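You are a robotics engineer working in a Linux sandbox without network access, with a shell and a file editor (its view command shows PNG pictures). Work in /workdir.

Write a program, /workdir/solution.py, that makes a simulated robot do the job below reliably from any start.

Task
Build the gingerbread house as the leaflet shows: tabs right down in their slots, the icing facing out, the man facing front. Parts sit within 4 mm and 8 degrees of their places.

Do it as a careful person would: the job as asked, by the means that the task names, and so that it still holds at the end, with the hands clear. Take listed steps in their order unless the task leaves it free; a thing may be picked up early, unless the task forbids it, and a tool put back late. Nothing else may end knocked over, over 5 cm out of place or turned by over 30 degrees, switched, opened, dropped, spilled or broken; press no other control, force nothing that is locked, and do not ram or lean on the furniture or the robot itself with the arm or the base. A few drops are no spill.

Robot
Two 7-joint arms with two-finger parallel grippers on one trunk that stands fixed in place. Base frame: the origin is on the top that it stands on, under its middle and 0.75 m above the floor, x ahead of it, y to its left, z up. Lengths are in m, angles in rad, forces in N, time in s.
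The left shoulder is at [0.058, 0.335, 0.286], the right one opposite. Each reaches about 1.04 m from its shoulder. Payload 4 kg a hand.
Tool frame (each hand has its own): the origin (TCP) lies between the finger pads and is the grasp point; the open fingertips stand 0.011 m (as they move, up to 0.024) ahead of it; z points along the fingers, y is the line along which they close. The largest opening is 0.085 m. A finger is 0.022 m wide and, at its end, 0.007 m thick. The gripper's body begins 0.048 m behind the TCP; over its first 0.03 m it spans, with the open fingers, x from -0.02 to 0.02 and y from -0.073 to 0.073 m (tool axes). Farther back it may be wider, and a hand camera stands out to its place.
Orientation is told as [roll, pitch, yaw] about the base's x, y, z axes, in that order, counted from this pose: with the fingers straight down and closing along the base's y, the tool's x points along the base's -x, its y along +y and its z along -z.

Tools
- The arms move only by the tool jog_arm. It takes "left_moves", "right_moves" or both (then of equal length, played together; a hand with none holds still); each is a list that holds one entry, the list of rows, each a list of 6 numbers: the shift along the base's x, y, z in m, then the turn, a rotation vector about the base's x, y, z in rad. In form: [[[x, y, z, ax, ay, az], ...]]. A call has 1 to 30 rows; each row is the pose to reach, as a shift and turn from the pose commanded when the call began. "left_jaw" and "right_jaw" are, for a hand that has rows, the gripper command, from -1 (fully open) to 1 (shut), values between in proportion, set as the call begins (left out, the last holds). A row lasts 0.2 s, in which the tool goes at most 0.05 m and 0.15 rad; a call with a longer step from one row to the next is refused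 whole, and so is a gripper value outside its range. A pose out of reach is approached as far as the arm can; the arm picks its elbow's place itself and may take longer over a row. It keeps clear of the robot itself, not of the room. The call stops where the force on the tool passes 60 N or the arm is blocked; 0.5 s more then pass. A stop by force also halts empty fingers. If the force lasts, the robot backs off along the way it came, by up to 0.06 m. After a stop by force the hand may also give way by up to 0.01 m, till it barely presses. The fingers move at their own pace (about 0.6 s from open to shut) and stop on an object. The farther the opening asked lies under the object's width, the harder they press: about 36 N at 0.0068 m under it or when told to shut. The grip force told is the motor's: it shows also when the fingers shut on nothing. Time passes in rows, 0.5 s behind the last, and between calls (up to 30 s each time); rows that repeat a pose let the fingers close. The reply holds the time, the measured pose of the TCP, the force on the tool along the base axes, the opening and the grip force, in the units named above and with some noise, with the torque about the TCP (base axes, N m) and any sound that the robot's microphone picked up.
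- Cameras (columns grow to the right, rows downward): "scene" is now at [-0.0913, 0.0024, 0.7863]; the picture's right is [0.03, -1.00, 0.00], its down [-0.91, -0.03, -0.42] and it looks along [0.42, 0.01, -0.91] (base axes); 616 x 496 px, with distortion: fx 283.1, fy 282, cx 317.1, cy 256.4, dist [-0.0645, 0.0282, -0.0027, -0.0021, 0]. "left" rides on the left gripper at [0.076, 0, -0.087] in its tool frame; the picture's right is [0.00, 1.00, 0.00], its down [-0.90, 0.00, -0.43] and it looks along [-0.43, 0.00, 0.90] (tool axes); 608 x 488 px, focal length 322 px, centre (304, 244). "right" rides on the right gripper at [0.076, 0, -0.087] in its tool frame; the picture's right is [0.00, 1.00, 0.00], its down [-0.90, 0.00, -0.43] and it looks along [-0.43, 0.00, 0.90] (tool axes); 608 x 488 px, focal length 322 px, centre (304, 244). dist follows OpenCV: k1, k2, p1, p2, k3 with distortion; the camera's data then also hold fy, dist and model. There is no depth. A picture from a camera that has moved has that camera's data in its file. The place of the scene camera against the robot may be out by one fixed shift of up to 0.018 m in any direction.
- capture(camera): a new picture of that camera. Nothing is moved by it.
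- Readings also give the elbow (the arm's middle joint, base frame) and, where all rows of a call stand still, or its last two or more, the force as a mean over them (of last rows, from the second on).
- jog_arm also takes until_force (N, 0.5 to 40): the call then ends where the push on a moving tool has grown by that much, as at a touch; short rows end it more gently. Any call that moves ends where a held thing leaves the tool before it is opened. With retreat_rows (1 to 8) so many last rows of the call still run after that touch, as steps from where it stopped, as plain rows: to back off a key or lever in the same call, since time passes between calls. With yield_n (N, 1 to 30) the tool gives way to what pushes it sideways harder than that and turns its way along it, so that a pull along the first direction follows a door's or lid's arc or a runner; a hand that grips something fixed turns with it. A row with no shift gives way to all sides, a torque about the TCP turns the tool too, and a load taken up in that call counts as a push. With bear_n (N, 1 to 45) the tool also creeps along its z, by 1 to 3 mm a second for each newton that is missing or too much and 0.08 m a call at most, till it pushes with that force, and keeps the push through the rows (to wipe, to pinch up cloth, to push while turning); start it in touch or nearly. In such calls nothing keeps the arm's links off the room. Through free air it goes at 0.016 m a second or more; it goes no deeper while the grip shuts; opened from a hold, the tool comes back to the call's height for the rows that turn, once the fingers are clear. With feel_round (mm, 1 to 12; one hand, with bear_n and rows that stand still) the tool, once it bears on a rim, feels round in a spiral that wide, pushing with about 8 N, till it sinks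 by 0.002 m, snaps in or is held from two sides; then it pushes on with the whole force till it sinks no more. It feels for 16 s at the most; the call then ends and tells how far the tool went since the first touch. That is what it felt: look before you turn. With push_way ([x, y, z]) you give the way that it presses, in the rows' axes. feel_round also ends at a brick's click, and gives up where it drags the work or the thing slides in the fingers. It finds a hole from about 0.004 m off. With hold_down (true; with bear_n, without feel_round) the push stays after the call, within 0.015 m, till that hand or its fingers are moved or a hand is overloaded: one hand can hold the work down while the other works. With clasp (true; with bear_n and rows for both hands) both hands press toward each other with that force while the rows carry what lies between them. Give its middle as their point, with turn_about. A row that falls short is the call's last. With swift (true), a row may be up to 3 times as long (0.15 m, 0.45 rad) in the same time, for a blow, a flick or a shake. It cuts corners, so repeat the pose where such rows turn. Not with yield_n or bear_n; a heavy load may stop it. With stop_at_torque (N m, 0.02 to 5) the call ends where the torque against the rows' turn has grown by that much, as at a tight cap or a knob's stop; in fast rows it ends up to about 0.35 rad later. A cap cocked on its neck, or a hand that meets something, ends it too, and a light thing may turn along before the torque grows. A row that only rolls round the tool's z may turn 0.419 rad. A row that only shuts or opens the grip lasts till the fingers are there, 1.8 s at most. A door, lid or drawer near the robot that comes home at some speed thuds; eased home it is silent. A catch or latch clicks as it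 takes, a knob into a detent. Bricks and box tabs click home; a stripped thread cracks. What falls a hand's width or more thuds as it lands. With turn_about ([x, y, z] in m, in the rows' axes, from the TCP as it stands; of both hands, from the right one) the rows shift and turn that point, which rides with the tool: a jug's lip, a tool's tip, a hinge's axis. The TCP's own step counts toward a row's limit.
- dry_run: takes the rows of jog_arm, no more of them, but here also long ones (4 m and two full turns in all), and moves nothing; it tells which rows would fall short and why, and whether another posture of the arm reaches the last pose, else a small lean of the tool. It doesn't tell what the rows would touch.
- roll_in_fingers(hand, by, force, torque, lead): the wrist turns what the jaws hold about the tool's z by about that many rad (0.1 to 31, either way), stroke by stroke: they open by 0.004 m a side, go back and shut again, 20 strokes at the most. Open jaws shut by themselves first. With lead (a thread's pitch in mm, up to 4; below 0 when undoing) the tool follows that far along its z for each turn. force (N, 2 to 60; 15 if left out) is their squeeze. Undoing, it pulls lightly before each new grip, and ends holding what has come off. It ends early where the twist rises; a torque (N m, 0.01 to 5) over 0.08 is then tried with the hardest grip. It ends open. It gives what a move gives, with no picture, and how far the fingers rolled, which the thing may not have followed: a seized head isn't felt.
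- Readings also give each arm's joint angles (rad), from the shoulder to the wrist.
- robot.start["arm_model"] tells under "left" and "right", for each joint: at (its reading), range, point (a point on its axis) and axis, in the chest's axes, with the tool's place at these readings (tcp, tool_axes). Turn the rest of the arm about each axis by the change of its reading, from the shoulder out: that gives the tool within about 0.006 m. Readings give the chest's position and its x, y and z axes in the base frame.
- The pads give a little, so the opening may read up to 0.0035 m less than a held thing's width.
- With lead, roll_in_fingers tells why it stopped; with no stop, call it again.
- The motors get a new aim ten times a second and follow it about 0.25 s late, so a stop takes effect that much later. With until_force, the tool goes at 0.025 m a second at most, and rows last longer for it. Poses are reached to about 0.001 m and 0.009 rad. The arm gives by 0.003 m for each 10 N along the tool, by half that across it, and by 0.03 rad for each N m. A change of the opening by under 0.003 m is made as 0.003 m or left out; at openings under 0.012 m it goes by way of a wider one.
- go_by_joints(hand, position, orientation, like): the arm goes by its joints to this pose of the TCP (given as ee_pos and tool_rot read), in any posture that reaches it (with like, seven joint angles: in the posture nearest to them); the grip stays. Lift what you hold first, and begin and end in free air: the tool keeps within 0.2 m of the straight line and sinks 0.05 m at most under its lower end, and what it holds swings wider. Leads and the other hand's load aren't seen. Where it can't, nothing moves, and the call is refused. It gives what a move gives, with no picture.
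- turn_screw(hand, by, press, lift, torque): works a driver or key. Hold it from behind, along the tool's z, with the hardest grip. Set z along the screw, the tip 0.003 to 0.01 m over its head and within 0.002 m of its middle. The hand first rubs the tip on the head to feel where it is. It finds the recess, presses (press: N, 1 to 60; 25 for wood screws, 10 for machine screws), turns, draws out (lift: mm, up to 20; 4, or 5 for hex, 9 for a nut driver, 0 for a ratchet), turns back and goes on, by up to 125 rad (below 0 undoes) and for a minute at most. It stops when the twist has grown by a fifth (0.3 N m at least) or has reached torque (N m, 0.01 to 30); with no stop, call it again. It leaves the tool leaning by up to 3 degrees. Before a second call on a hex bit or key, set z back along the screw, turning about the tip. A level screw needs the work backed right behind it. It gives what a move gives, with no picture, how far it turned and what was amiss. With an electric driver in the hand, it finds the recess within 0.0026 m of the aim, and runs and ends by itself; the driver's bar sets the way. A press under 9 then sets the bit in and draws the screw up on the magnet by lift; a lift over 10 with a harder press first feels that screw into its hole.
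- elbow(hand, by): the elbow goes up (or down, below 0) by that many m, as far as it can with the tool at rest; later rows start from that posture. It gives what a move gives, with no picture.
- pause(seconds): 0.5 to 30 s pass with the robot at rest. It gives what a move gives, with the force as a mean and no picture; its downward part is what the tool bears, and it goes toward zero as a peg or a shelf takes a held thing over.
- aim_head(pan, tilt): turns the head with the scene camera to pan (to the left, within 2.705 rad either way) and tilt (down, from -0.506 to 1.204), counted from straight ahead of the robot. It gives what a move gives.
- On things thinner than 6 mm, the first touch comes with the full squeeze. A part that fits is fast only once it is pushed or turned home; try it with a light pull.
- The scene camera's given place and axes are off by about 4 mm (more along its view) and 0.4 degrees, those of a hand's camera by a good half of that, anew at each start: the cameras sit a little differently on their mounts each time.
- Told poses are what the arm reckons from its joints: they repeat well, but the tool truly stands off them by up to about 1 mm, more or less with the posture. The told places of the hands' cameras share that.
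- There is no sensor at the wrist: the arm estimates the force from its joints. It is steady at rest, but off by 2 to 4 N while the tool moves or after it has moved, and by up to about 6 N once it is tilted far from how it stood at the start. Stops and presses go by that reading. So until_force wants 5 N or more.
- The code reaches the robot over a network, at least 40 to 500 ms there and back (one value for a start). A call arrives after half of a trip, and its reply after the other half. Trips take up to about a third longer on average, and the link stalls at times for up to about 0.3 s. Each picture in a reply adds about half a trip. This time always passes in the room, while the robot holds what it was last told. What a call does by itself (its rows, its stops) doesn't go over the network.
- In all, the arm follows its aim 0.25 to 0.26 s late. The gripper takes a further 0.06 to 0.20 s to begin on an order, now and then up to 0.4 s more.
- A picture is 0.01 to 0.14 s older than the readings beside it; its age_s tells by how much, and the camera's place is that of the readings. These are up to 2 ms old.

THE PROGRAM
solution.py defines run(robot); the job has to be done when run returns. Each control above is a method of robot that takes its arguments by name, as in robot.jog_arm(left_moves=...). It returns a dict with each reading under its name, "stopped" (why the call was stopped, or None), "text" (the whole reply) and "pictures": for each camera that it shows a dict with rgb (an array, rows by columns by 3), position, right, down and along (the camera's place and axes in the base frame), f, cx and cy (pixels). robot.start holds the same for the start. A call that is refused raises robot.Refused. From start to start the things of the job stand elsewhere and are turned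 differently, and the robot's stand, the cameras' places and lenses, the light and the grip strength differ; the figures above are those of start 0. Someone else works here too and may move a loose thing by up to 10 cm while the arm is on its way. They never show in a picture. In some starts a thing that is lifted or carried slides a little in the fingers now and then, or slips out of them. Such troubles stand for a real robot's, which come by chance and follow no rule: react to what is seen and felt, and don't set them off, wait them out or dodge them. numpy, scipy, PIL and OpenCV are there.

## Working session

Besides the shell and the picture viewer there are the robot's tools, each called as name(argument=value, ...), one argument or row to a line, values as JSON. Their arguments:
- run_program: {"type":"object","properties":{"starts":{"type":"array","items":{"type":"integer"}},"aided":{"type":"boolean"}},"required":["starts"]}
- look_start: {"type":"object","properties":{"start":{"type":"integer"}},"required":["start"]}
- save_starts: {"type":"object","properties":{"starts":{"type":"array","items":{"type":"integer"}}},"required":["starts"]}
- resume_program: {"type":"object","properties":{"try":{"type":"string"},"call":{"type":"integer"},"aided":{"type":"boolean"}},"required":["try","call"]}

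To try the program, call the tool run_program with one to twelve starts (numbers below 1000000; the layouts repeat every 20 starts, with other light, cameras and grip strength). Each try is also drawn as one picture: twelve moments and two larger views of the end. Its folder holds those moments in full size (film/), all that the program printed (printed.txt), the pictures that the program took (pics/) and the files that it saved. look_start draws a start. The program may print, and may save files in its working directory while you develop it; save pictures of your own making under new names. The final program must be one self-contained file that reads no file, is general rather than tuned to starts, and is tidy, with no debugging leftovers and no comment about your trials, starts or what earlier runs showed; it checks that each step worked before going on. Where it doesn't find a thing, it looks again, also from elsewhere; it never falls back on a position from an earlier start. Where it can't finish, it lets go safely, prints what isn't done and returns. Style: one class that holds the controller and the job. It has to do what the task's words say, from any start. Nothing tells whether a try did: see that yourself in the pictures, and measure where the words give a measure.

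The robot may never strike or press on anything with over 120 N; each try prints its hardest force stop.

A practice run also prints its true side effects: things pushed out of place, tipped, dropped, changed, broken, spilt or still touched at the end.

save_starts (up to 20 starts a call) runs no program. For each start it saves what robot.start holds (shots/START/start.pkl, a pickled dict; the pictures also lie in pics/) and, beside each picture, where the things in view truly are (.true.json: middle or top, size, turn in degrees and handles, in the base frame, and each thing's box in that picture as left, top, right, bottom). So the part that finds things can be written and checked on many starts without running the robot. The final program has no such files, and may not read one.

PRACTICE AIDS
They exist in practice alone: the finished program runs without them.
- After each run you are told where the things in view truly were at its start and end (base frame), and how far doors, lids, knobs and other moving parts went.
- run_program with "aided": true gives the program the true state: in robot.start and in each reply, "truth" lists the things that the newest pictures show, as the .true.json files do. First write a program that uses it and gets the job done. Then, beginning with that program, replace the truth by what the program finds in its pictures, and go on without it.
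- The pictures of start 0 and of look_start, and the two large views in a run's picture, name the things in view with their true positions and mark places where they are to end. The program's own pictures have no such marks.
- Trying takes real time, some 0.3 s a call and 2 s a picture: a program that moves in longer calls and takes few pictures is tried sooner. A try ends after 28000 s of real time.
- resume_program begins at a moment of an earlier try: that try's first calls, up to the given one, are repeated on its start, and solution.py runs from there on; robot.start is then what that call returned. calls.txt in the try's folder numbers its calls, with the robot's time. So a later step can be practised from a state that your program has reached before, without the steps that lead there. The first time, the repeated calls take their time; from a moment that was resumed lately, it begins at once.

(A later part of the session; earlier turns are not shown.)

View /workdir/runs/011_start109/film.png

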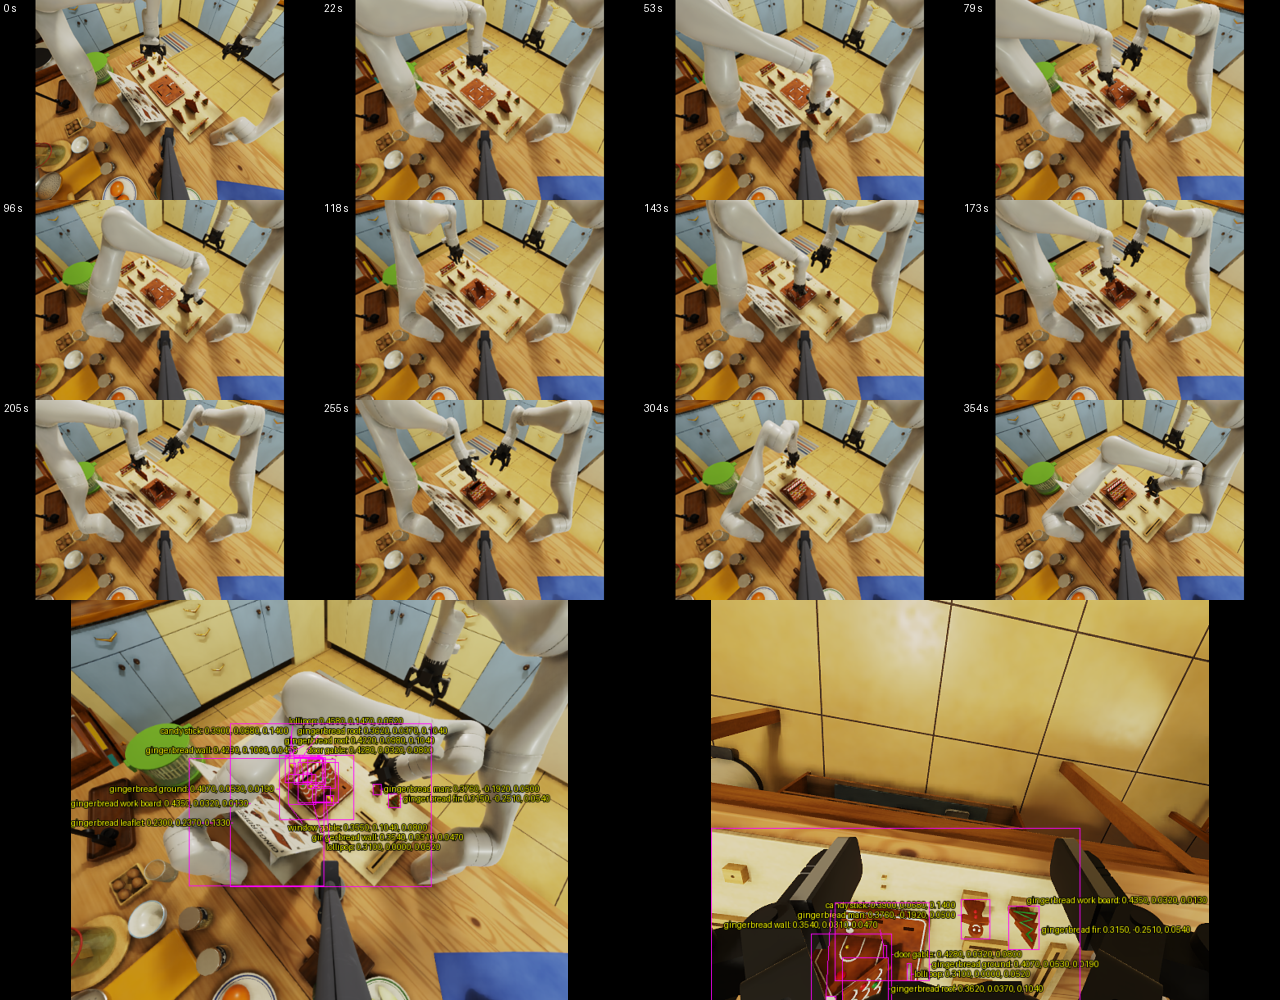

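```bash
cd /workdir; sed -n '/^===== window/,/^===== roof/p' runs/011_start102/printed.txt | grep -v "cams" | sed 's/ jL .*//; s/stopped in row.*/STOP/' | cut -c1-150; for s in 100 102 103 105 107 109; do grep "^  fit 5 " runs/011_start$s/printed.txt | cut -c1-150; done
```

```text
===== window gable call 15
plan window gable [  0.    0.  121.5   0.    0.    0. ] gaps [39.5 55.1]
16 46.9 jog 28  [-240.    90.1  164.3] F [2.6, 0.0, 1.1] w 0.0167 0.1 
  fit 18 [8] window gable m 0.77/181 moved [-0.86 -0.12  0.   -0.3   0.05 -0.14] at [-241.28   89.92  -12.02   -0.29    0.22   -0.08]
18 49.9 jog 8 U [-240.5   91.1  108.9] F [1.7, 0.3, 3.8] w 0.0167 0.0 
19 51.2 jog 2  [-240.5   91.1  109.1] F [1.7, 0.1, 4.2] w 0.0081 0.9 
20 52.4 jog 3  [-240.9   91.4  128.8] F [1.8, 1.0, -0.2] w 0.0081 1.2 
21 59.1 jog 30  [  0.   72.5 131.3] F [1.2, -0.1, 2.5] w 0.0081 1.4 
  fit 20 [9, 10] window gable m 0.67/211 moved [ 0.89  0.02 -0.69 -0.16 -0.43 -0.09] off [ 1.38 -0.27 17.76 -0.12 -0.53 -0.12]
24 61.2 jog 6 U [  0.7  72.5 113.2] F [2.9, -1.1, 6.3] w 0.0059 25.5 
  fit 22 [11, 12] window gable m 0.62/167 moved [ 0.66  0.61 -0.04  0.08 -0.2  -0.28] off [-0.29  0.13 -0.15 -0.15 -0.13 -0.44]
27 62.6 jog 1  [  0.6  72.4 111.9] F [2.8, -1.9, 3.4] w 0.0127 0.1 
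28 64.1 jog 5  [  0.2  72.4 172.5] F [1.4, -0.1, 0.3] w 0.0127 0.0 
  fit 23 [13, 14] window gable m 0.45/204 moved [-0.29  0.38 -0.07  0.23 -0.04  0.06] off [-0.29  0.38 -0.07  0.23 -0.04  0.06]
31 67.6 jog 13  [  0.2  72.  171.5] F [1.8, -0.2, 2.9] w 0.0 34.3 
32 71.5 jog 17 U [ -0.1  70.1 132.2] F [-1.4, 1.8, 9.7] w 0.0 34.6 STOP
33 72.9 jog 4  [ -0.1  71.6 130.9] F [0.2, 0.0, 5.9] w 0.0 34.3 
34 73.6 jog 1  [ -0.   74.1 169.3] F [0.9, 0.1, 0.3] w 0.0 34.2 
  TRUTH window gable [ 0.34  2.63 -3.7 ] -135.0 0 [0.015, 0.143]
===== door gable call 35
plan door gable [  0.    0.  121.5   0.    0.    0. ] gaps [39.5  45.24]
36 78.1 jog 19  [-240.4  -33.4  163. ] F [1.2, 0.6, 2.8] w 0.0167 0.2 
  fit 24 [16] door gable m 0.72/174 moved [-0.7   0.46  0.01  0.04  0.08 -0.04] at [-240.79  -34.99  -12.2    -0.29   -0.03    0.06]
38 81.0 jog 8 U [-240.3  -34.7  108.2] F [1.0, 1.1, 1.7] w 0.0167 0.1 
39 82.2 jog 2  [-240.3  -34.7  108.3] F [0.8, 1.4, 1.6] w 0.0067 26.3 
40 83.3 jog 3  [-240.8  -34.   128.6] F [2.9, 1.2, 0.4] w 0.0067 26.3 
41 86.7 jog 14  [  0.5 -27.6 129.6] F [0.3, 1.9, 0.6] w 0.0067 25.8 
  fit 26 [17, 18] door gable m 0.71/372 moved [ 0.83 -0.16  0.38 -0.36 -0.16 -0.31] off [ 1.47 -0.2  18.23 -0.41 -0.48 -0.03]
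44 88.8 jog 6 U [ -0.4 -28.4 111.4] F [-0.9, 1.2, 3.8] w 0.0067 25.9 
  fit 28 [19, 20] door gable m 0.69/330 moved [ 0.22 -0.16 -0.22 -0.17 -0.06 -0.25] off [-0.   -0.61 -0.14 -0.29 -0.24 -0.27]
47 90.0 jog 1  [  0.2 -27.6 109. ] F [1.1, 0.8, 1.9] w 0.0132 0.1 
48 91.6 jog 5  [  0.1 -28.3 170.2] F [2.0, 0.9, 1.1] w 0.0132 0.0 
  fit 29 [21, 22] door gable m 0.72/450 moved [-0.02 -0.78 -0.33 -0.51 -0.22  0.05] off [-0.02 -0.78 -0.33 -0.51 -0.22  0.05]
  TRUTH door gable [ 0.46 -0.6  -2.64] 45.0 0 [0.015, 0.144]
===== wall call 50
plan wall [  0.    0.   69.5   0.    0.  180. ] gaps [36.   14.48]
51 98.4 jog 30  [230.6 -16.  163.3] F [0.3, 0.0, 2.0] w 0.0173 0.0 
52 99.3 jog 2  [230.7 -16.1 111. ] F [-0.2, 1.3, 2.5] w 0.0173 0.0 
  fit 30 [23] wall m 0.69/100 moved [ 0.58  0.11 -0.03 -0.3  -0.11 -0.73] at [230.78 -14.24 -12.63   0.44   0.03  -0.04]
54 102.3 jog 8 U [231.2 -14.8  56.8] F [1.3, -0.4, 4.8] w 0.0173 0.0 
55 103.6 jog 2  [231.2 -14.8  56.5] F [1.4, -0.5, 4.6] w 0.0076 4.5 
56 104.8 jog 3  [231.  -14.2  76.5] F [0.0, -1.3, -1.7] w 0.0076 4.8 
57 108.5 jog 16  [-159.6   21.8  143.8] F [1.7, 0.7, 2.2] w 0.0076 4.9 
  fit 32 [24, 25] wall m 0.78/250 moved [-0.24 -0.06 -0.67  0.03  0.11 -0.03] at [-159.99   22.07   74.25    0.11    0.02   -0.06]
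60 112.8 jog 17  [-50.5  21.9 133.5] F [0.8, 0.6, 1.2] w 0.0076 4.7 
  fit 34 [26, 27] wall m 0.48/66 moved [-0.06 -0.13 -0.27 -0.1  -0.08 -0.04] at [-50.58  22.43  63.6   -0.31   0.16 -90.  ]
63 117.7 jog 20 U [-51.6  21.6  60.2] F [1.6, 0.2, 3.2] w 0.0076 4.0 
  fit 36 [28, 29] wall m 0.52/13 moved [-0.07  0.03 -0.01 -0.    0.04  0.08] off [-0.14 -0.53 -1.21 -0.2  -0.07  0.08]
66 118.9 jog 1  [-51.6  21.6  60.2] F [1.6, 0.2, 3.6] w 0.0135 0.0 
67 120.5 jog 5  [-51.3  21.1 120.8] F [-0.1, 1.8, 0.2] w 0.0135 0.1 
68 123.8 jog 14  [-100.3   21.3  170.3] F [1.0, 0.9, 2.6] w 0.0135 0.0 
  fit 37 [30, 31] wall m 0.79/220 moved [ 0.07  0.79 -2.02  1.19 -0.4   0.03] off [ 0.07  0.79 -2.02  1.19 -0.4   0.03]
  TRUTH gingerbread wall [-2.35  1.64 -3.  ] -45.0 0 [0.015, 0.078]
===== wall call 70
plan wall [ 0.   0.  69.5  0.   0.   0. ] gaps [36.   14.57]
71 127.4 jog 14  [230.9  88.9 111.2] F [1.0, 1.0, 2.4] w 0.0175 0.0 
  fit 38 [32] wall m 0.81/117 moved [ 1.11  1.3  -0.02 -0.04  0.01 -0.14] at [230.48  91.45 -12.43   0.57   0.53   0.44]
73 130.3 jog 8 U [230.8  91.   56.9] F [-0.2, 1.5, 2.8] w 0.0175 0.1 
74 131.5 jog 2  [230.9  91.1  56.7] F [-0.9, 1.8, 2.4] w 0.0081 2.8 
75 132.6 jog 3  [230.6  90.5  77.7] F [2.3, 2.3, 1.4] w 0.0081 3.1 
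76 135.2 jog 10  [159.6  21.9 143.7] F [1.6, -0.6, 2.1] w 0.0081 3.1 
  fit 40 [33, 34] wall m 0.85/278 moved [ 0.97  0.06 -1.07 -0.21 -0.48  0.03] at [160.61  21.48  73.78  -0.37  -0.52  -0.22]
79 139.4 jog 17  [ 50.6  21.7 133.9] F [2.6, -0.1, 3.1] w 0.0081 2.7 
  fit 42 [35, 36] wall m 0.67/113 moved [ 0.07 -0.26 -0.39 -0.19  0.21 -0.15] at [50.35 22.56 63.57  0.05 -0.02 89.97]
82 144.2 jog 20 U [51.5 21.  61.9] F [1.9, 0.3, 2.9] w 0.0081 3.1 
  fit 44 [37, 38] wall m 0.72/23 moved [ 0.2   0.03  0.11 -0.01 -0.06 -0.1 ] off [-0.22 -0.08  0.12  0.01 -0.07 -0.16]
85 145.5 jog 1  [51.4 20.9 60.6] F [2.2, 0.2, 0.1] w 0.0127 0.0 
86 147.2 jog 5  [ 52.3  21.5 121.1] F [0.4, 0.2, 0.3] w 0.0127 0.0 
87 150.5 jog 14  [100.8  21.9 169.9] F [-0.8, 0.8, 1.2] w 0.0127 0.1 
  fit 45 [39, 40] wall m 0.61/161 moved [-5.44  0.87  4.44  0.94  7.09  0.52] off [-5.44  0.87  4.44  0.94  7.09  0.52]
  TRUTH gingerbread wall [1.72 0.35 3.97] 135.0 9 [0.016, 0.092]
===== roof call 89
  fit 5 [1, 2, 3, 4, 5, 6, 7] ground m 0.88/4715 moved [-0.01 -0.01  0.    0.01 -0.    0.01] at [ -2.21  -0.34  -6.19 -89.97   0.02   0.05]
  fit 5 [1, 2, 3, 4, 5, 6, 7] ground m 0.84/4500 moved [-0.    0.1  -0.   -0.01 -0.    0.02] at [ -0.07   1.95  -6.7  -90.07   0.35  -0.15]
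  fit 5 [1, 2, 3, 4, 5, 6, 7] ground m 0.84/4534 moved [ 0.    0.01  0.    0.01  0.01 -0.02] at [  0.63   1.78  -7.63 -89.92  -0.04  -0.14]
  fit 5 [1, 2, 3, 4, 5, 6, 7] ground m 0.85/4607 moved [ 0.    0.01 -0.   -0.    0.    0.  ] at [  1.58  -3.62  -5.9  -90.01   0.11  -0.09]
  fit 5 [1, 2, 3, 4, 5, 6, 7] ground m 0.88/4720 moved [ 0.   -0.03  0.    0.    0.   -0.01] at [  4.38   0.59  -5.93 -89.98  -0.17   0.05]
  fit 5 [1, 2, 3, 4, 5, 6, 7] ground m 0.87/4664 moved [-0.    0.16 -0.   -0.01 -0.01  0.01] at [  0.04  -0.24  -7.09 -90.03   0.09  -0.02]
```

```bash
cd /workdir && wc -l src/*.py && cat build.py && cat src/a_vision.py
```

```text
  455 src/a_vision.py
  476 src/b_job.py
   69 src/z_debug.py
 1000 total
import sys
s=open('/workdir/src/a_vision.py').read()+open('/workdir/src/b_job.py').read()
open('/workdir/dev/sol.py','w').write(s)
if len(sys.argv)>1:
    d=open('/workdir/src/z_debug.py').read()
    if len(sys.argv)>2: d=d.replace('#HOOK',sys.argv[2])
    s+=d
open('/workdir/solution.py','w').write(s)
"""Builds the gingerbread house: the left arm sets the parts, the right hand's camera watches.

Every part is known by its outline and its icing. It is found by matching that drawing against
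colour maps of the pictures, and then measured by fitting the drawing's edges to them.
"""
from itertools import product
from types import SimpleNamespace as Record

import cv2
import numpy as np
from scipy.spatial.transform import Rotation

MM = 1e-3
DEG = np.pi / 180
X, Y, Z = np.eye(3)
GINGER, PALE, GREEN, YELLOW, RED = range(5)


# ---------------------------------------------------------------- poses (4 x 4 matrices)

def pose(shift=(0, 0, 0), turn=(0, 0, 0)):
    out = np.eye(4)
    out[:3, :3] = Rotation.from_rotvec(turn).as_matrix()
    out[:3, 3] = shift
    return out


def turned(axis, degrees):
    return pose(turn=axis * degrees * DEG)


def inverse(frame):
    return np.linalg.inv(frame)


def apply(frame, points):
    return np.asarray(points) @ frame[:3, :3].T + frame[:3, 3]


def rotvec(frame):
    return Rotation.from_matrix(frame[:3, :3]).as_rotvec()


def unit(vectors):
    return vectors / np.maximum(np.linalg.norm(vectors, axis=-1, keepdims=True), 1e-12)


def lattice(shifts, turns):
    """All poses made of one of the shifts and one of the turns."""
    out = np.tile(np.array(turns), (len(shifts), 1, 1, 1))
    out[:, :, :3, 3] += np.asarray(shifts)[:, None]
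    return out.reshape(-1, 4, 4)


def grid(*axes):
    return np.stack(np.meshgrid(*axes, indexing="ij"), -1).reshape(-1, len(axes))


def span(reach, step):
    return np.arange(-round(reach / step), round(reach / step) + 1) * step


# ---------------------------------------------------------------- drawings of the parts
# A part's frame: x to the right and z up as seen from its iced side, which faces -y.
# The origin is the middle of its lower end. Drawings are in mm.

def arc(x, z, radius, first=0, last=360, pieces=16):
    angles = np.linspace(first, last, pieces + 1) * DEG
    return [(x + radius * np.cos(a), z + radius * np.sin(a)) for a in angles]


def oblong(x, z, width, height):
    corners = [(-1, -1), (1, -1), (1, 1), (-1, 1), (-1, -1)]
    return [(x + a * width / 2, z + b * height / 2) for a, b in corners]


def mirrored(half):
    return list(half) + [(-x, z) for x, z in reversed(half) if x] + [half[0]]


def trace(line, y, step):
    """Points along a line of the drawing, clear of its corners, with tangents and normals."""
    points, tangents = [], []
    line = np.array([(x, y, z) for x, z in line], float)
    for a, b in zip(line, line[1:]):
        length = np.linalg.norm(b - a)
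        inner = max(length - 2, 0)
        count = int(inner / step) + 1
        places = (length - inner) / 2 + inner * (np.arange(count) + 0.5) / count
        points.append(a + np.outer(places / length, b - a))
        tangents.append(np.tile((b - a) / length, (count, 1)))
    tangents = np.vstack(tangents)
    return np.vstack(points) * MM, tangents, np.cross(tangents, -Y)


def table(*columns):
    count = len(columns[0])
    return np.hstack([np.broadcast_to(c, (count, 3 if np.ndim(c) else 1)) for c in columns])


def mark(points, tangents, face, ink, radius=0.0):
    """Edge rows: point, tangent (ink to its left), shown face, hidden face, slant, radius, ink."""
    return table(points, tangents, face, -face, 0.25 if face.any() else -1, radius * MM, ink)


def rim(points, tangents, one, other, ink):
    """Edge rows of a ridge between two faces; it is an outline where just one of them shows."""
    side = np.sign((np.cross(tangents, one) * other).sum(-1, keepdims=True))
    return np.vstack([table(points, tangents * side, one, other, 0, 0, ink),
                      table(points, -tangents * side, other, one, 0, 0, ink)])


def distance_map(outline):
    """Signed distance to an outline, on a half millimetre grid that starts at the given corner."""
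    corner = np.min(outline, 0) - 40
    size = ((np.max(outline, 0) + 40 - corner) * 2).astype(int)
    inside = np.zeros(size[::-1], np.uint8)
    cv2.fillPoly(inside, [np.round((outline - corner) * 32).astype(np.int32)], 1, shift=4)
    distance = cv2.distanceTransform(1 - inside, cv2.DIST_L2, 5)
    distance -= cv2.distanceTransform(inside, cv2.DIST_L2, 5)
    return corner * MM, distance * MM / 2


def plate(outline, icing=(), sweets=(), slots=(), thickness=8.0, ink=GINGER, piping=PALE,
          step=2.0, inset=2.0):
    """A flat part. Its probes are rows of: a point on an ink, one beside it, the face, the ink."""
    half, outline = thickness / 2, np.array(outline, float)
    edges, probes = [], []
    for side in (-1, 1):
        points, tangents, normals = trace(outline, side * half, step)
        edges.append(rim(points, tangents, side * Y, normals, ink))
    sides = np.cross(unit(np.insert(np.diff(outline, axis=0), 1, 0, axis=1)), -Y)
    for (x, z), before, after in zip(outline, np.roll(sides, 1, 0), sides):
        if np.cross(before, after)[1] < -0.3:
            edges.append(rim(np.array([(x, y, z) for y in (-2, 0, 2)]) * MM, Y, before, after, ink))
    points, _, normals = trace(outline, 0, 3 * step)
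    probes.append(table(points - inset * MM * normals, points + (4 + inset) * MM * normals, 0 * Y, ink))
    for line in icing:
        points, tangents, _ = trace(line, -half - 0.3, 1.5 * step)
        edges += [mark(points, side * tangents, -Y, piping, 1.4) for side in (-1, 1)]
        points, _, normals = trace(line, -half - 0.5, 4 * step)
        probes += [table(points, points + side * 5 * MM * normals, -Y, piping) for side in (-1, 1)]
    for x, z, radius, proud, colour in sweets:
        points, tangents, normals = trace(arc(x, z, radius, pieces=12), -half - proud / 2, step)
        edges.append(mark(points, tangents, -Y, colour))
        points, normals = points[::2], normals[::2] * MM
        probes.append(table(points - 0.7 * radius * normals, points + 4 * normals, -Y, colour))
    for line in slots:
        edges.append(mark(*trace(line[::-1], -half, step / 2)[:2], -Y, ink))
    corner, distance = distance_map(outline)
    low, high = (np.insert(f(outline, 0), 1, y) * MM for f, y in ((np.min, -half), (np.max, half)))
    return Record(edges=np.vstack(edges), probes=np.vstack(probes), ink=ink, corner=corner,
                  distance=distance, low=low, high=high, middle=(low + high) / 2)


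def lollipop():
    shape = plate(arc(0, 59.8, 14, pieces=20), thickness=10, ink=YELLOW)
    points, tangents, normals = trace([(0, 1), (0, 45)], 0, 1.0)
    rod = [mark(points, side * tangents, 0 * Y, PALE, 2.3) for side in (-1, 1)]
    beside = [table(points, points + side * 6 * MM * normals, 0 * Y, PALE)[::8] for side in (-1, 1)]
    shape.edges, shape.probes = np.vstack([shape.edges] + rod), np.vstack([shape.probes] + beside)
    outline = [(2.3, 0)] + arc(0, 59.8, 14, -80, 260) + [(-2.3, 0)]
    shape.corner, shape.distance = distance_map(np.array(outline))
    shape.low[2] = 0
    return shape


def candy_stick():
    shape = plate(oblong(0, 8, 140, 16), thickness=16, ink=RED)
    points, tangents, _ = trace([(-70, 8), (70, 8)], 0, 1.0)
    edges = [mark(points, side * tangents, 0 * Y, RED, 8) for side in (-1, 1)]
    around = np.array([(0, y, z) for y, z in arc(0, 0, 1, pieces=48)[1:]])
    for side in (-1, 1):
        ring = (around * 8 + (side * 69.7, 0, 8)) * MM
        edges.append(table(ring, side * np.cross(around, X), around, 0 * Y, 0.3, 0, RED))
    core = grid(np.linspace(-68, 68, 35), (-3, 3), (11,))
    ends = grid((-69, -66, -63, -60, 60, 63, 66, 69), (-4, 0, 4), (11,))
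    probes = [table(core * MM, core * (1, 5, 1) * MM, 0 * Y, RED),
              table(ends * MM, (ends + np.sign(ends) * (13, 0, 0)) * MM, 0 * Y, RED)]
    shape.edges, shape.probes = np.vstack(edges), np.vstack(probes)
    return shape


def kit():
    gable = mirrored([(29.6, 0), (29.6, 9.6), (54.5, 9.6), (54.5, 39.5), (73.3, 55), (68.5, 60.5),
                      (61.7, 54.7), (13, 112.7), (13, 126.5), (8.7, 126.5), (8.7, 115)])
    trim = [(48, 13), (48, 61.5), (0, 110), (-48, 61.5), (-48, 13)]
    doorway = [(16, 12)] + arc(0, 39, 16, 0, 180, 8) + [(-16, 12)]
    scallops = [arc(x, z, 12, 180, 360, 5)[:5 if x == 60 else 6]
                for x in range(-60, 61, 24) for z in (22.3, 44.3, 66.3)]
    tiles = [(-60, 68, GREEN), (-12, 68, RED), (36, 68, YELLOW),
             (-36, 46, YELLOW), (12, 46, GREEN), (60, 46, RED),
             (-60, 24, RED), (-12, 24, YELLOW), (36, 24, GREEN)]
    slots = [oblong(0, v, 60.8, 8.8) for v in (-28, 72)]
    slots += [oblong(u, 22, 8.8, 50.8) for u in (-51, 51)]
    slots += [oblong(u, v, 18.8, 8.8) for u, v in ((-92, -68), (92, -68), (-36, -78))]
    slots += [arc(u, 30, 2.7, pieces=8) for u in (-103.5, 103.5)]
    border = [[(-105, v), (105, v)] for v in (-95, 95)] + [[(u, -80), (u, 80)] for u in (-120, 120)]
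    return {
        "ground": plate(mirrored([(115, -100), (125, -90), (125, 90), (115, 100)]), border,
                        [(u, v, 7, 2, PALE) for u, v in ((12, -46), (16, -63), (12, -80))],
                        slots, thickness=12, step=4.0, inset=13),
        "door gable": plate(gable, [trim, doorway], [(0, 78.5, 7.3, 3, RED)]),
        "window gable": plate(gable, [trim, arc(0, 53.5, 18.7), [(-17, 53.5), (17, 53.5)],
                                      [(0, 36.5), (0, 70.5)]]),
        "roof": plate(oblong(0, 37, 149.4, 73.4), scallops,
                      [(x, z - 2, 5.3, 3, colour) for x, z, colour in tiles], thickness=7, step=3.0),
        "wall": plate(mirrored([(24.6, 0), (24.6, 9.6), (44.8, 9.6), (44.8, 61.2)]),
                      [oblong(0, 34.3, 30, 26), [(-14, 34.3), (14, 34.3)], [(0, 22), (0, 46)]],
                      [(x, 34.3, 5.2, 3, GREEN) for x in (-31, 31)]),
        "fir": plate(mirrored([(8.7, 0), (8.7, 9.6), (11.3, 9.6), (11.3, 17.5), (25.3, 17.5),
                               (13, 39.5), (19.5, 39.5), (7.5, 59.5), (12.5, 59.5), (0, 83)]),
                     [[(-19, 20), (19, 20), (-10, 32), (12, 41), (-6, 51.5), (5.5, 62), (0, 72)]],
                     piping=GREEN, step=1.5),
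        "man": plate(mirrored([(8.7, 0), (8.7, 9.6), (17.3, 9.6), (17.3, 17), (11.3, 33),
                               (11.3, 40), (21.7, 40), (21.7, 49)] + arc(0, 63.5, 12, -60, 75, 5)),
                     [arc(0, 63.5, 6, 210, 330, 3)],
                     [(0, z, 2.8, 2, RED) for z in (33, 43)], step=1.5),
        "lollipop": lollipop(),
        "candy stick": candy_stick(),
    }


def distance_to(shape, points):
    """How far points, given in a part's frame, lie outside it (below 0: inside)."""
    cell = ((points[..., ::2] - shape.corner) * 2 / MM).round().astype(int)
    rows, columns = shape.distance.shape
    flat = shape.distance[cell[..., 1].clip(0, rows - 1), cell[..., 0].clip(0, columns - 1)]
    deep = np.abs(points[..., 1]) - shape.high[1]
    return np.where((flat > 0) & (deep > 0), np.hypot(flat, deep), np.maximum(flat, deep))


# ---------------------------------------------------------------- the hand

DOWN = np.diag([-1.0, 1.0, -1.0, 1.0])
MOUNT = pose((0.0757, 0, -0.0874)) @ turned(Y, -25.47) @ turned(Z, 90)


def hand_boxes(opening):
    """Points of boxes that cover a hand, in its tool frame: first the fingers', last the wrist's."""
    gap = opening / 2 / MM
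    tip = 24.5 - 13.5 * (gap / 42.5) ** 2
    finger = [(11, gap, gap + 7, tip - 38, tip), (11, gap, gap + 14, tip - 40, tip - 5),
              (15, gap, gap + 31, tip - 54, tip - 38), (20, gap * 0.8, 55 + gap / 2, -55, tip - 54)]
    boxes = [((-x, x), (side * y0, side * y1), (z0, z1))
             for x, y0, y1, z0, z1 in finger for side in (-1, 1)]
    boxes += [((-20, 20), (-72, 72), (-85, -48)), ((-40, 40), (-43, 43), (-200, -70)),
              ((-58, -38), (-18, 18), (-125, -78)), ((40, 102), (-20, 20), (-125, -72)),
              ((40, 90), (-48, 48), (-175, -148)), ((-48, 48), (-48, 48), (-340, -200))]
    return [grid(*[np.linspace(a, b, 2 + int(abs(b - a) / 9)) for a, b in box]) * MM
            for box in boxes]


# ---------------------------------------------------------------- pictures

def ramp(values, none, full):
    return np.clip((values - none) / (full - none), 0, 1)


def ink_maps(rgb):
    """How much each pixel looks like each of the kit's colours."""
    r, g, b = cv2.GaussianBlur(rgb.astype(np.float32), (0, 0), 0.6).transpose(2, 0, 1) + 3
    green, blue = g / r, b / r
    red = ramp(green, 0.62, 0.45) * ramp(green - blue, 0.14, 0.07) * ramp(r, 50, 80)
    return np.stack([ramp(green, 0.66, 0.53) * ramp(r, 20, 35) * (1 - red),
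                     ramp(blue, 0.42, 0.65) * ramp(np.minimum(r, g), 60, 95),
                     ramp(green, 1.0, 1.35) * ramp(g, 30, 45),
                     ramp(blue, 0.36, 0.22) * ramp(green, 0.58, 0.68) * ramp(r, 60, 90),
                     red])


def make_view(picture, hand=None, tools=None, openings=None, mount=np.eye(4)):
    """A picture made ready for measuring, with the hands in it masked out."""
    rgb, f = picture["rgb"], picture["f"]
    lens = np.array([[f, 0, picture["cx"] - 0.5], [0, f, picture["cy"] - 0.5], [0, 0, 1]])
    if "dist" in picture:
        true_lens = lens.copy()
        true_lens[1, 1] = picture.get("fy", f)
        rgb = cv2.undistort(rgb, true_lens, np.array(picture["dist"]), None, lens)
    if hand:
        camera = tools[hand] @ mount @ MOUNT
    else:
        camera = pose(picture["position"])
        camera[:3, :3] = np.array([picture[axis] for axis in ("right", "down", "along")]).T
    clear = np.zeros(rgb.shape[:2], np.uint8)
    clear[3:-32 if hand else -3, 3:-3] = 1
    for owner, tool in (tools or {}).items():
        for box in hand_boxes(openings[owner])[:8 if owner == hand else None]:
            points = apply(inverse(camera) @ tool, box)
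            points = points[points[:, 2] > 0.01]
            if len(points):
                hull = cv2.convexHull(project(lens, points).astype(np.int32))
                cv2.fillConvexPoly(clear, hull, 0)
    return Record(hand=hand, tool=tools[hand] if hand else None, camera=camera, lens=lens,
                  light=(rgb.astype(np.float32) / 255) ** 2.2, inks=ink_maps(rgb),
                  clear=cv2.erode(clear, np.ones((5, 5))).astype(bool))


def project(lens, points):
    return points[..., :2] / np.maximum(points[..., 2:], 1e-3) * lens[0, 0] + lens[:2, 2]


def cells(view, pixels):
    rows, columns = view.clear.shape
    pixels = (pixels + 0.5).astype(np.int32)
    return pixels[..., 1].clip(0, rows - 1), pixels[..., 0].clip(0, columns - 1)


def seen_at(view, poses, points):
    """The pixels of a part's points for each of many poses."""
    frames = (inverse(view.camera) @ poses)[:, :3].astype(np.float32)
    placed = frames @ np.c_[points, np.ones(len(points))].T.astype(np.float32)
    return cells(view, project(view.lens.astype(np.float32), placed.transpose(0, 2, 1)))


def likeness(views, shape, poses, slant=0.3):
    """For each pose, from 0 to 1: how well the part's drawing matches the pictures' colours."""
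    on, beside, faces, inks = np.split(shape.probes, [3, 6, 9], axis=1)
    inks = inks[:, 0].astype(int)
    total, count = np.zeros(len(poses)), np.zeros(len(poses))
    for view, first in product(views, range(0, len(poses), 2000)):
        some = poses[first:first + 2000]
        sight = view.camera[:3, 3] - some[:, :3] @ np.r_[shape.middle, 1]
        sight = unit(np.einsum("ni,nij->nj", sight, some[:, :3, :3]))
        inner, outer = seen_at(view, some, on), seen_at(view, some, beside)
        used = view.clear[inner] & view.clear[outer] & (np.abs(sight[:, 1:2]) >= slant)
        shown = sight @ faces.T >= 0
        contrast = view.inks[(inks, *inner)] - view.inks[(inks, *outer)]
        total[first:first + 2000] += (contrast * used * shown).sum(1)
        count[first:first + 2000] += (used * np.where(shown, 1, 0.3)).sum(1)
    return total / (count + 0.3 * len(inks))


def promising(views, shape, poses, share):
    """The poses at which the part's body would mostly lie on its own colour."""
    own = shape.probes[shape.probes[:, 9] == shape.ink, :3]
    body = own[np.linspace(0, len(own) - 1, 8).astype(int)] * 0.6 + shape.middle * 0.4
    total, count = np.zeros(len(poses)), np.zeros(len(poses))
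    for view in views:
        where = seen_at(view, poses, body)
        total += (cv2.dilate(view.inks[shape.ink], np.ones((5, 5)))[where] * view.clear[where]).sum(1)
        count += view.clear[where].sum(1)
    return poses[total > share * np.maximum(count, 6)]


def blocked(eye, points, thing, margin):
    """Whether the sight lines from the eye to the points pass through a thing."""
    shape, into = thing.shape, inverse(thing.pose)
    points = apply(into, points)
    rays = unit(apply(into, eye) - points) + 1e-9
    ends = np.stack([shape.low - margin - points, shape.high + margin - points]) / rays
    near, far = np.maximum(ends.min(0).max(1), 2 * MM), ends.max(0).min(1)
    out = far > near
    steps = near[out, None] + (far - near)[out, None] * np.linspace(0.02, 0.98, 16)
    marched = points[out, None] + steps[..., None] * rays[out, None]
    out[out] = (distance_to(shape, marched) < margin + 0.2 * MM).any(1)
    return out


def visible_edges(view, thing, things):
    edges, eye = thing.shape.edges, view.camera[:3, 3]
    sight = unit(apply(inverse(thing.pose), eye) - edges[:, :3])
    edges = edges[((sight * edges[:, 6:9]).sum(1) > edges[:, 12])
                  & ((sight * edges[:, 9:12]).sum(1) <= 0)]
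    points = apply(thing.pose, edges[:, :3])
    keep = view.clear[cells(view, project(view.lens, apply(inverse(view.camera), points)))]
    keep &= (edges[:, 12] != 0) | ~blocked(eye, points, thing, -0.8 * MM)
    for other in things:
        if other is not thing and other.pose is not None:
            keep &= ~blocked(eye, points, other, 1.5 * MM)
    return edges[keep]


def measure_edges(view, frame, edges, reach):
    """Looks across each edge for its colour step: offsets (pixels), weights, points, normals."""
    points = apply(frame, edges[:, :3])
    outward = unit(np.cross(points, edges[:, 3:6] @ frame[:3, :3].T))
    points = points + edges[:, 13:14] * outward
    normals = unit(outward[:, :2])
    offsets = span(reach + 2, 0.5)
    line = project(view.lens, points)[:, None] + offsets[:, None] * normals[:, None]
    aside = (normals[:, ::-1] * (1, -1))[:, None]
    left, middle, right = (cv2.remap(view.light, (line + k * aside).astype(np.float32), None,
                                     cv2.INTER_LINEAR) for k in (-1, 0, 1))
    profile = (left + middle + right) / 3
    step = np.linalg.norm(profile[:, 2:] - profile[:, :-2], axis=-1)
    before, peak, after = step[:, 1:-5], step[:, 3:-3], step[:, 5:-1]
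    askew = np.linalg.norm(left - right, axis=-1)[:, 4:-4] / 2
    level = np.linalg.norm(profile[:, 4:-4], axis=-1) + 0.02
    ink = view.inks[(edges[:, 14:].astype(int), *cells(view, line))]
    inside, outside = np.maximum(ink[:, :-8], ink[:, 2:-6]), np.minimum(ink[:, 8:], ink[:, 6:-2])
    trust = ramp((peak - 1.5 * askew) / level, 0.06, 0.3) * inside * (1 - 0.6 * outside)
    trust *= (peak >= step[:, 2:-4]) & (peak > step[:, 4:-2])
    merit = trust * np.sqrt(peak) * np.exp(-0.5 * (offsets[4:-4] / reach) ** 2)
    best = np.arange(len(edges)), merit.argmax(1)
    bend = np.minimum(before - 2 * peak + after, -1e-6)[best]
    found = offsets[4:-4][best[1]] + np.clip((before - after)[best] / (2 * bend), -1, 1)
    return found, trust[best], points, normals


def motion_rows(pulls, points, frame):
    """How edge offsets change as the points shift and turn with a frame given in camera axes."""
    pulls = pulls @ frame[:3, :3]
    return np.c_[pulls, np.cross(apply(inverse(frame), points), pulls)]


def fit(views, things, loose, anchors=(), mounts=None, wobble=(0.5 * MM, 1e-3), reach=6):
    """Moves the loose things, and the cameras a little, till their edges lie on the pictures'.

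    loose lists (thing, frame, spread): how far it may shift along and turn about that frame's axes.
    Anchors stay put and steady the cameras; all things may hide each other. With mounts, the way
    the cameras sit on the hands is corrected too. Each loose thing gets its match: the share of
    its visible edges that were found, and their number.
    """
    hands = sorted(mounts or ())
    spreads = [spread for _, _, spread in loose] + [np.repeat(wobble, 3)] * len(views)
    spreads = np.ravel(spreads + [np.repeat((3 * MM, 6e-3), 3)] * len(hands))
    state = np.zeros((len(spreads) // 6, 6))
    starts = [inverse(frame) @ thing.pose for thing, frame, _ in loose]
    seats = [inverse(view.tool) @ view.camera for view in views]
    measured = [thing for thing, _, _ in loose] + list(anchors)
    reaches = [reach, reach, reach * 0.7, reach * 0.5, 2.5, 2, 2, 2]
    for round_, width in enumerate(reaches):
        if round_ in (0, 3):
            edges = [[visible_edges(view, thing, things) for thing in measured] for view in views]
        normal, pull = np.diag(spreads ** -2.0), -state.ravel() / spreads ** 2
        tally = np.zeros((len(measured), 2))
        for (v, view), (t, thing) in product(enumerate(views), enumerate(measured)):
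            if len(edges[v][t]) == 0:
                continue
            into = inverse(view.camera)
            found, trust, points, normals = measure_edges(view, into @ thing.pose, edges[v][t], width)
            depth = points[:, 2:]
            pulls = np.c_[normals, -(normals * points[:, :2]).sum(1, keepdims=True) / depth]
            pulls *= view.lens[0, 0] / depth
            rows = np.zeros((len(found), *state.shape))
            rows[:, len(loose) + v] = -motion_rows(pulls, points, inverse(seats[v]))
            if hands:
                rows[:, len(loose) + len(views) + hands.index(view.hand)] = rows[:, len(loose) + v]
            if t < len(loose):
                rows[:, t] = motion_rows(pulls, points, into @ loose[t][1])
            rows = rows.reshape(len(found), -1)
            weight = trust / (1 + (found / (0.35 * width)) ** 2) ** 2
            normal += rows.T @ (weight[:, None] * rows)
            pull += rows.T @ (weight * found)
            tally[t] += ((trust > 0.15) & (np.abs(found) < 1)).sum(), len(found)
        state += np.linalg.solve(normal, pull).reshape(-1, 6)
        moves = [pose(x[:3], x[3:]) for x in state]
        for (thing, frame, _), move, start, (hits, count) in zip(loose, moves, starts, tally):
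            thing.pose, thing.match, thing.edges = frame @ move @ start, hits / max(count, 1), hits
        mended = dict(zip(hands, moves[len(loose) + len(views):]))
        for view, move, seat in zip(views, moves[len(loose):], seats):
            view.camera = view.tool @ move @ mended.get(view.hand, np.eye(4)) @ seat
    for hand in hands:
        mounts[hand] = mended[hand] @ mounts[hand]
```

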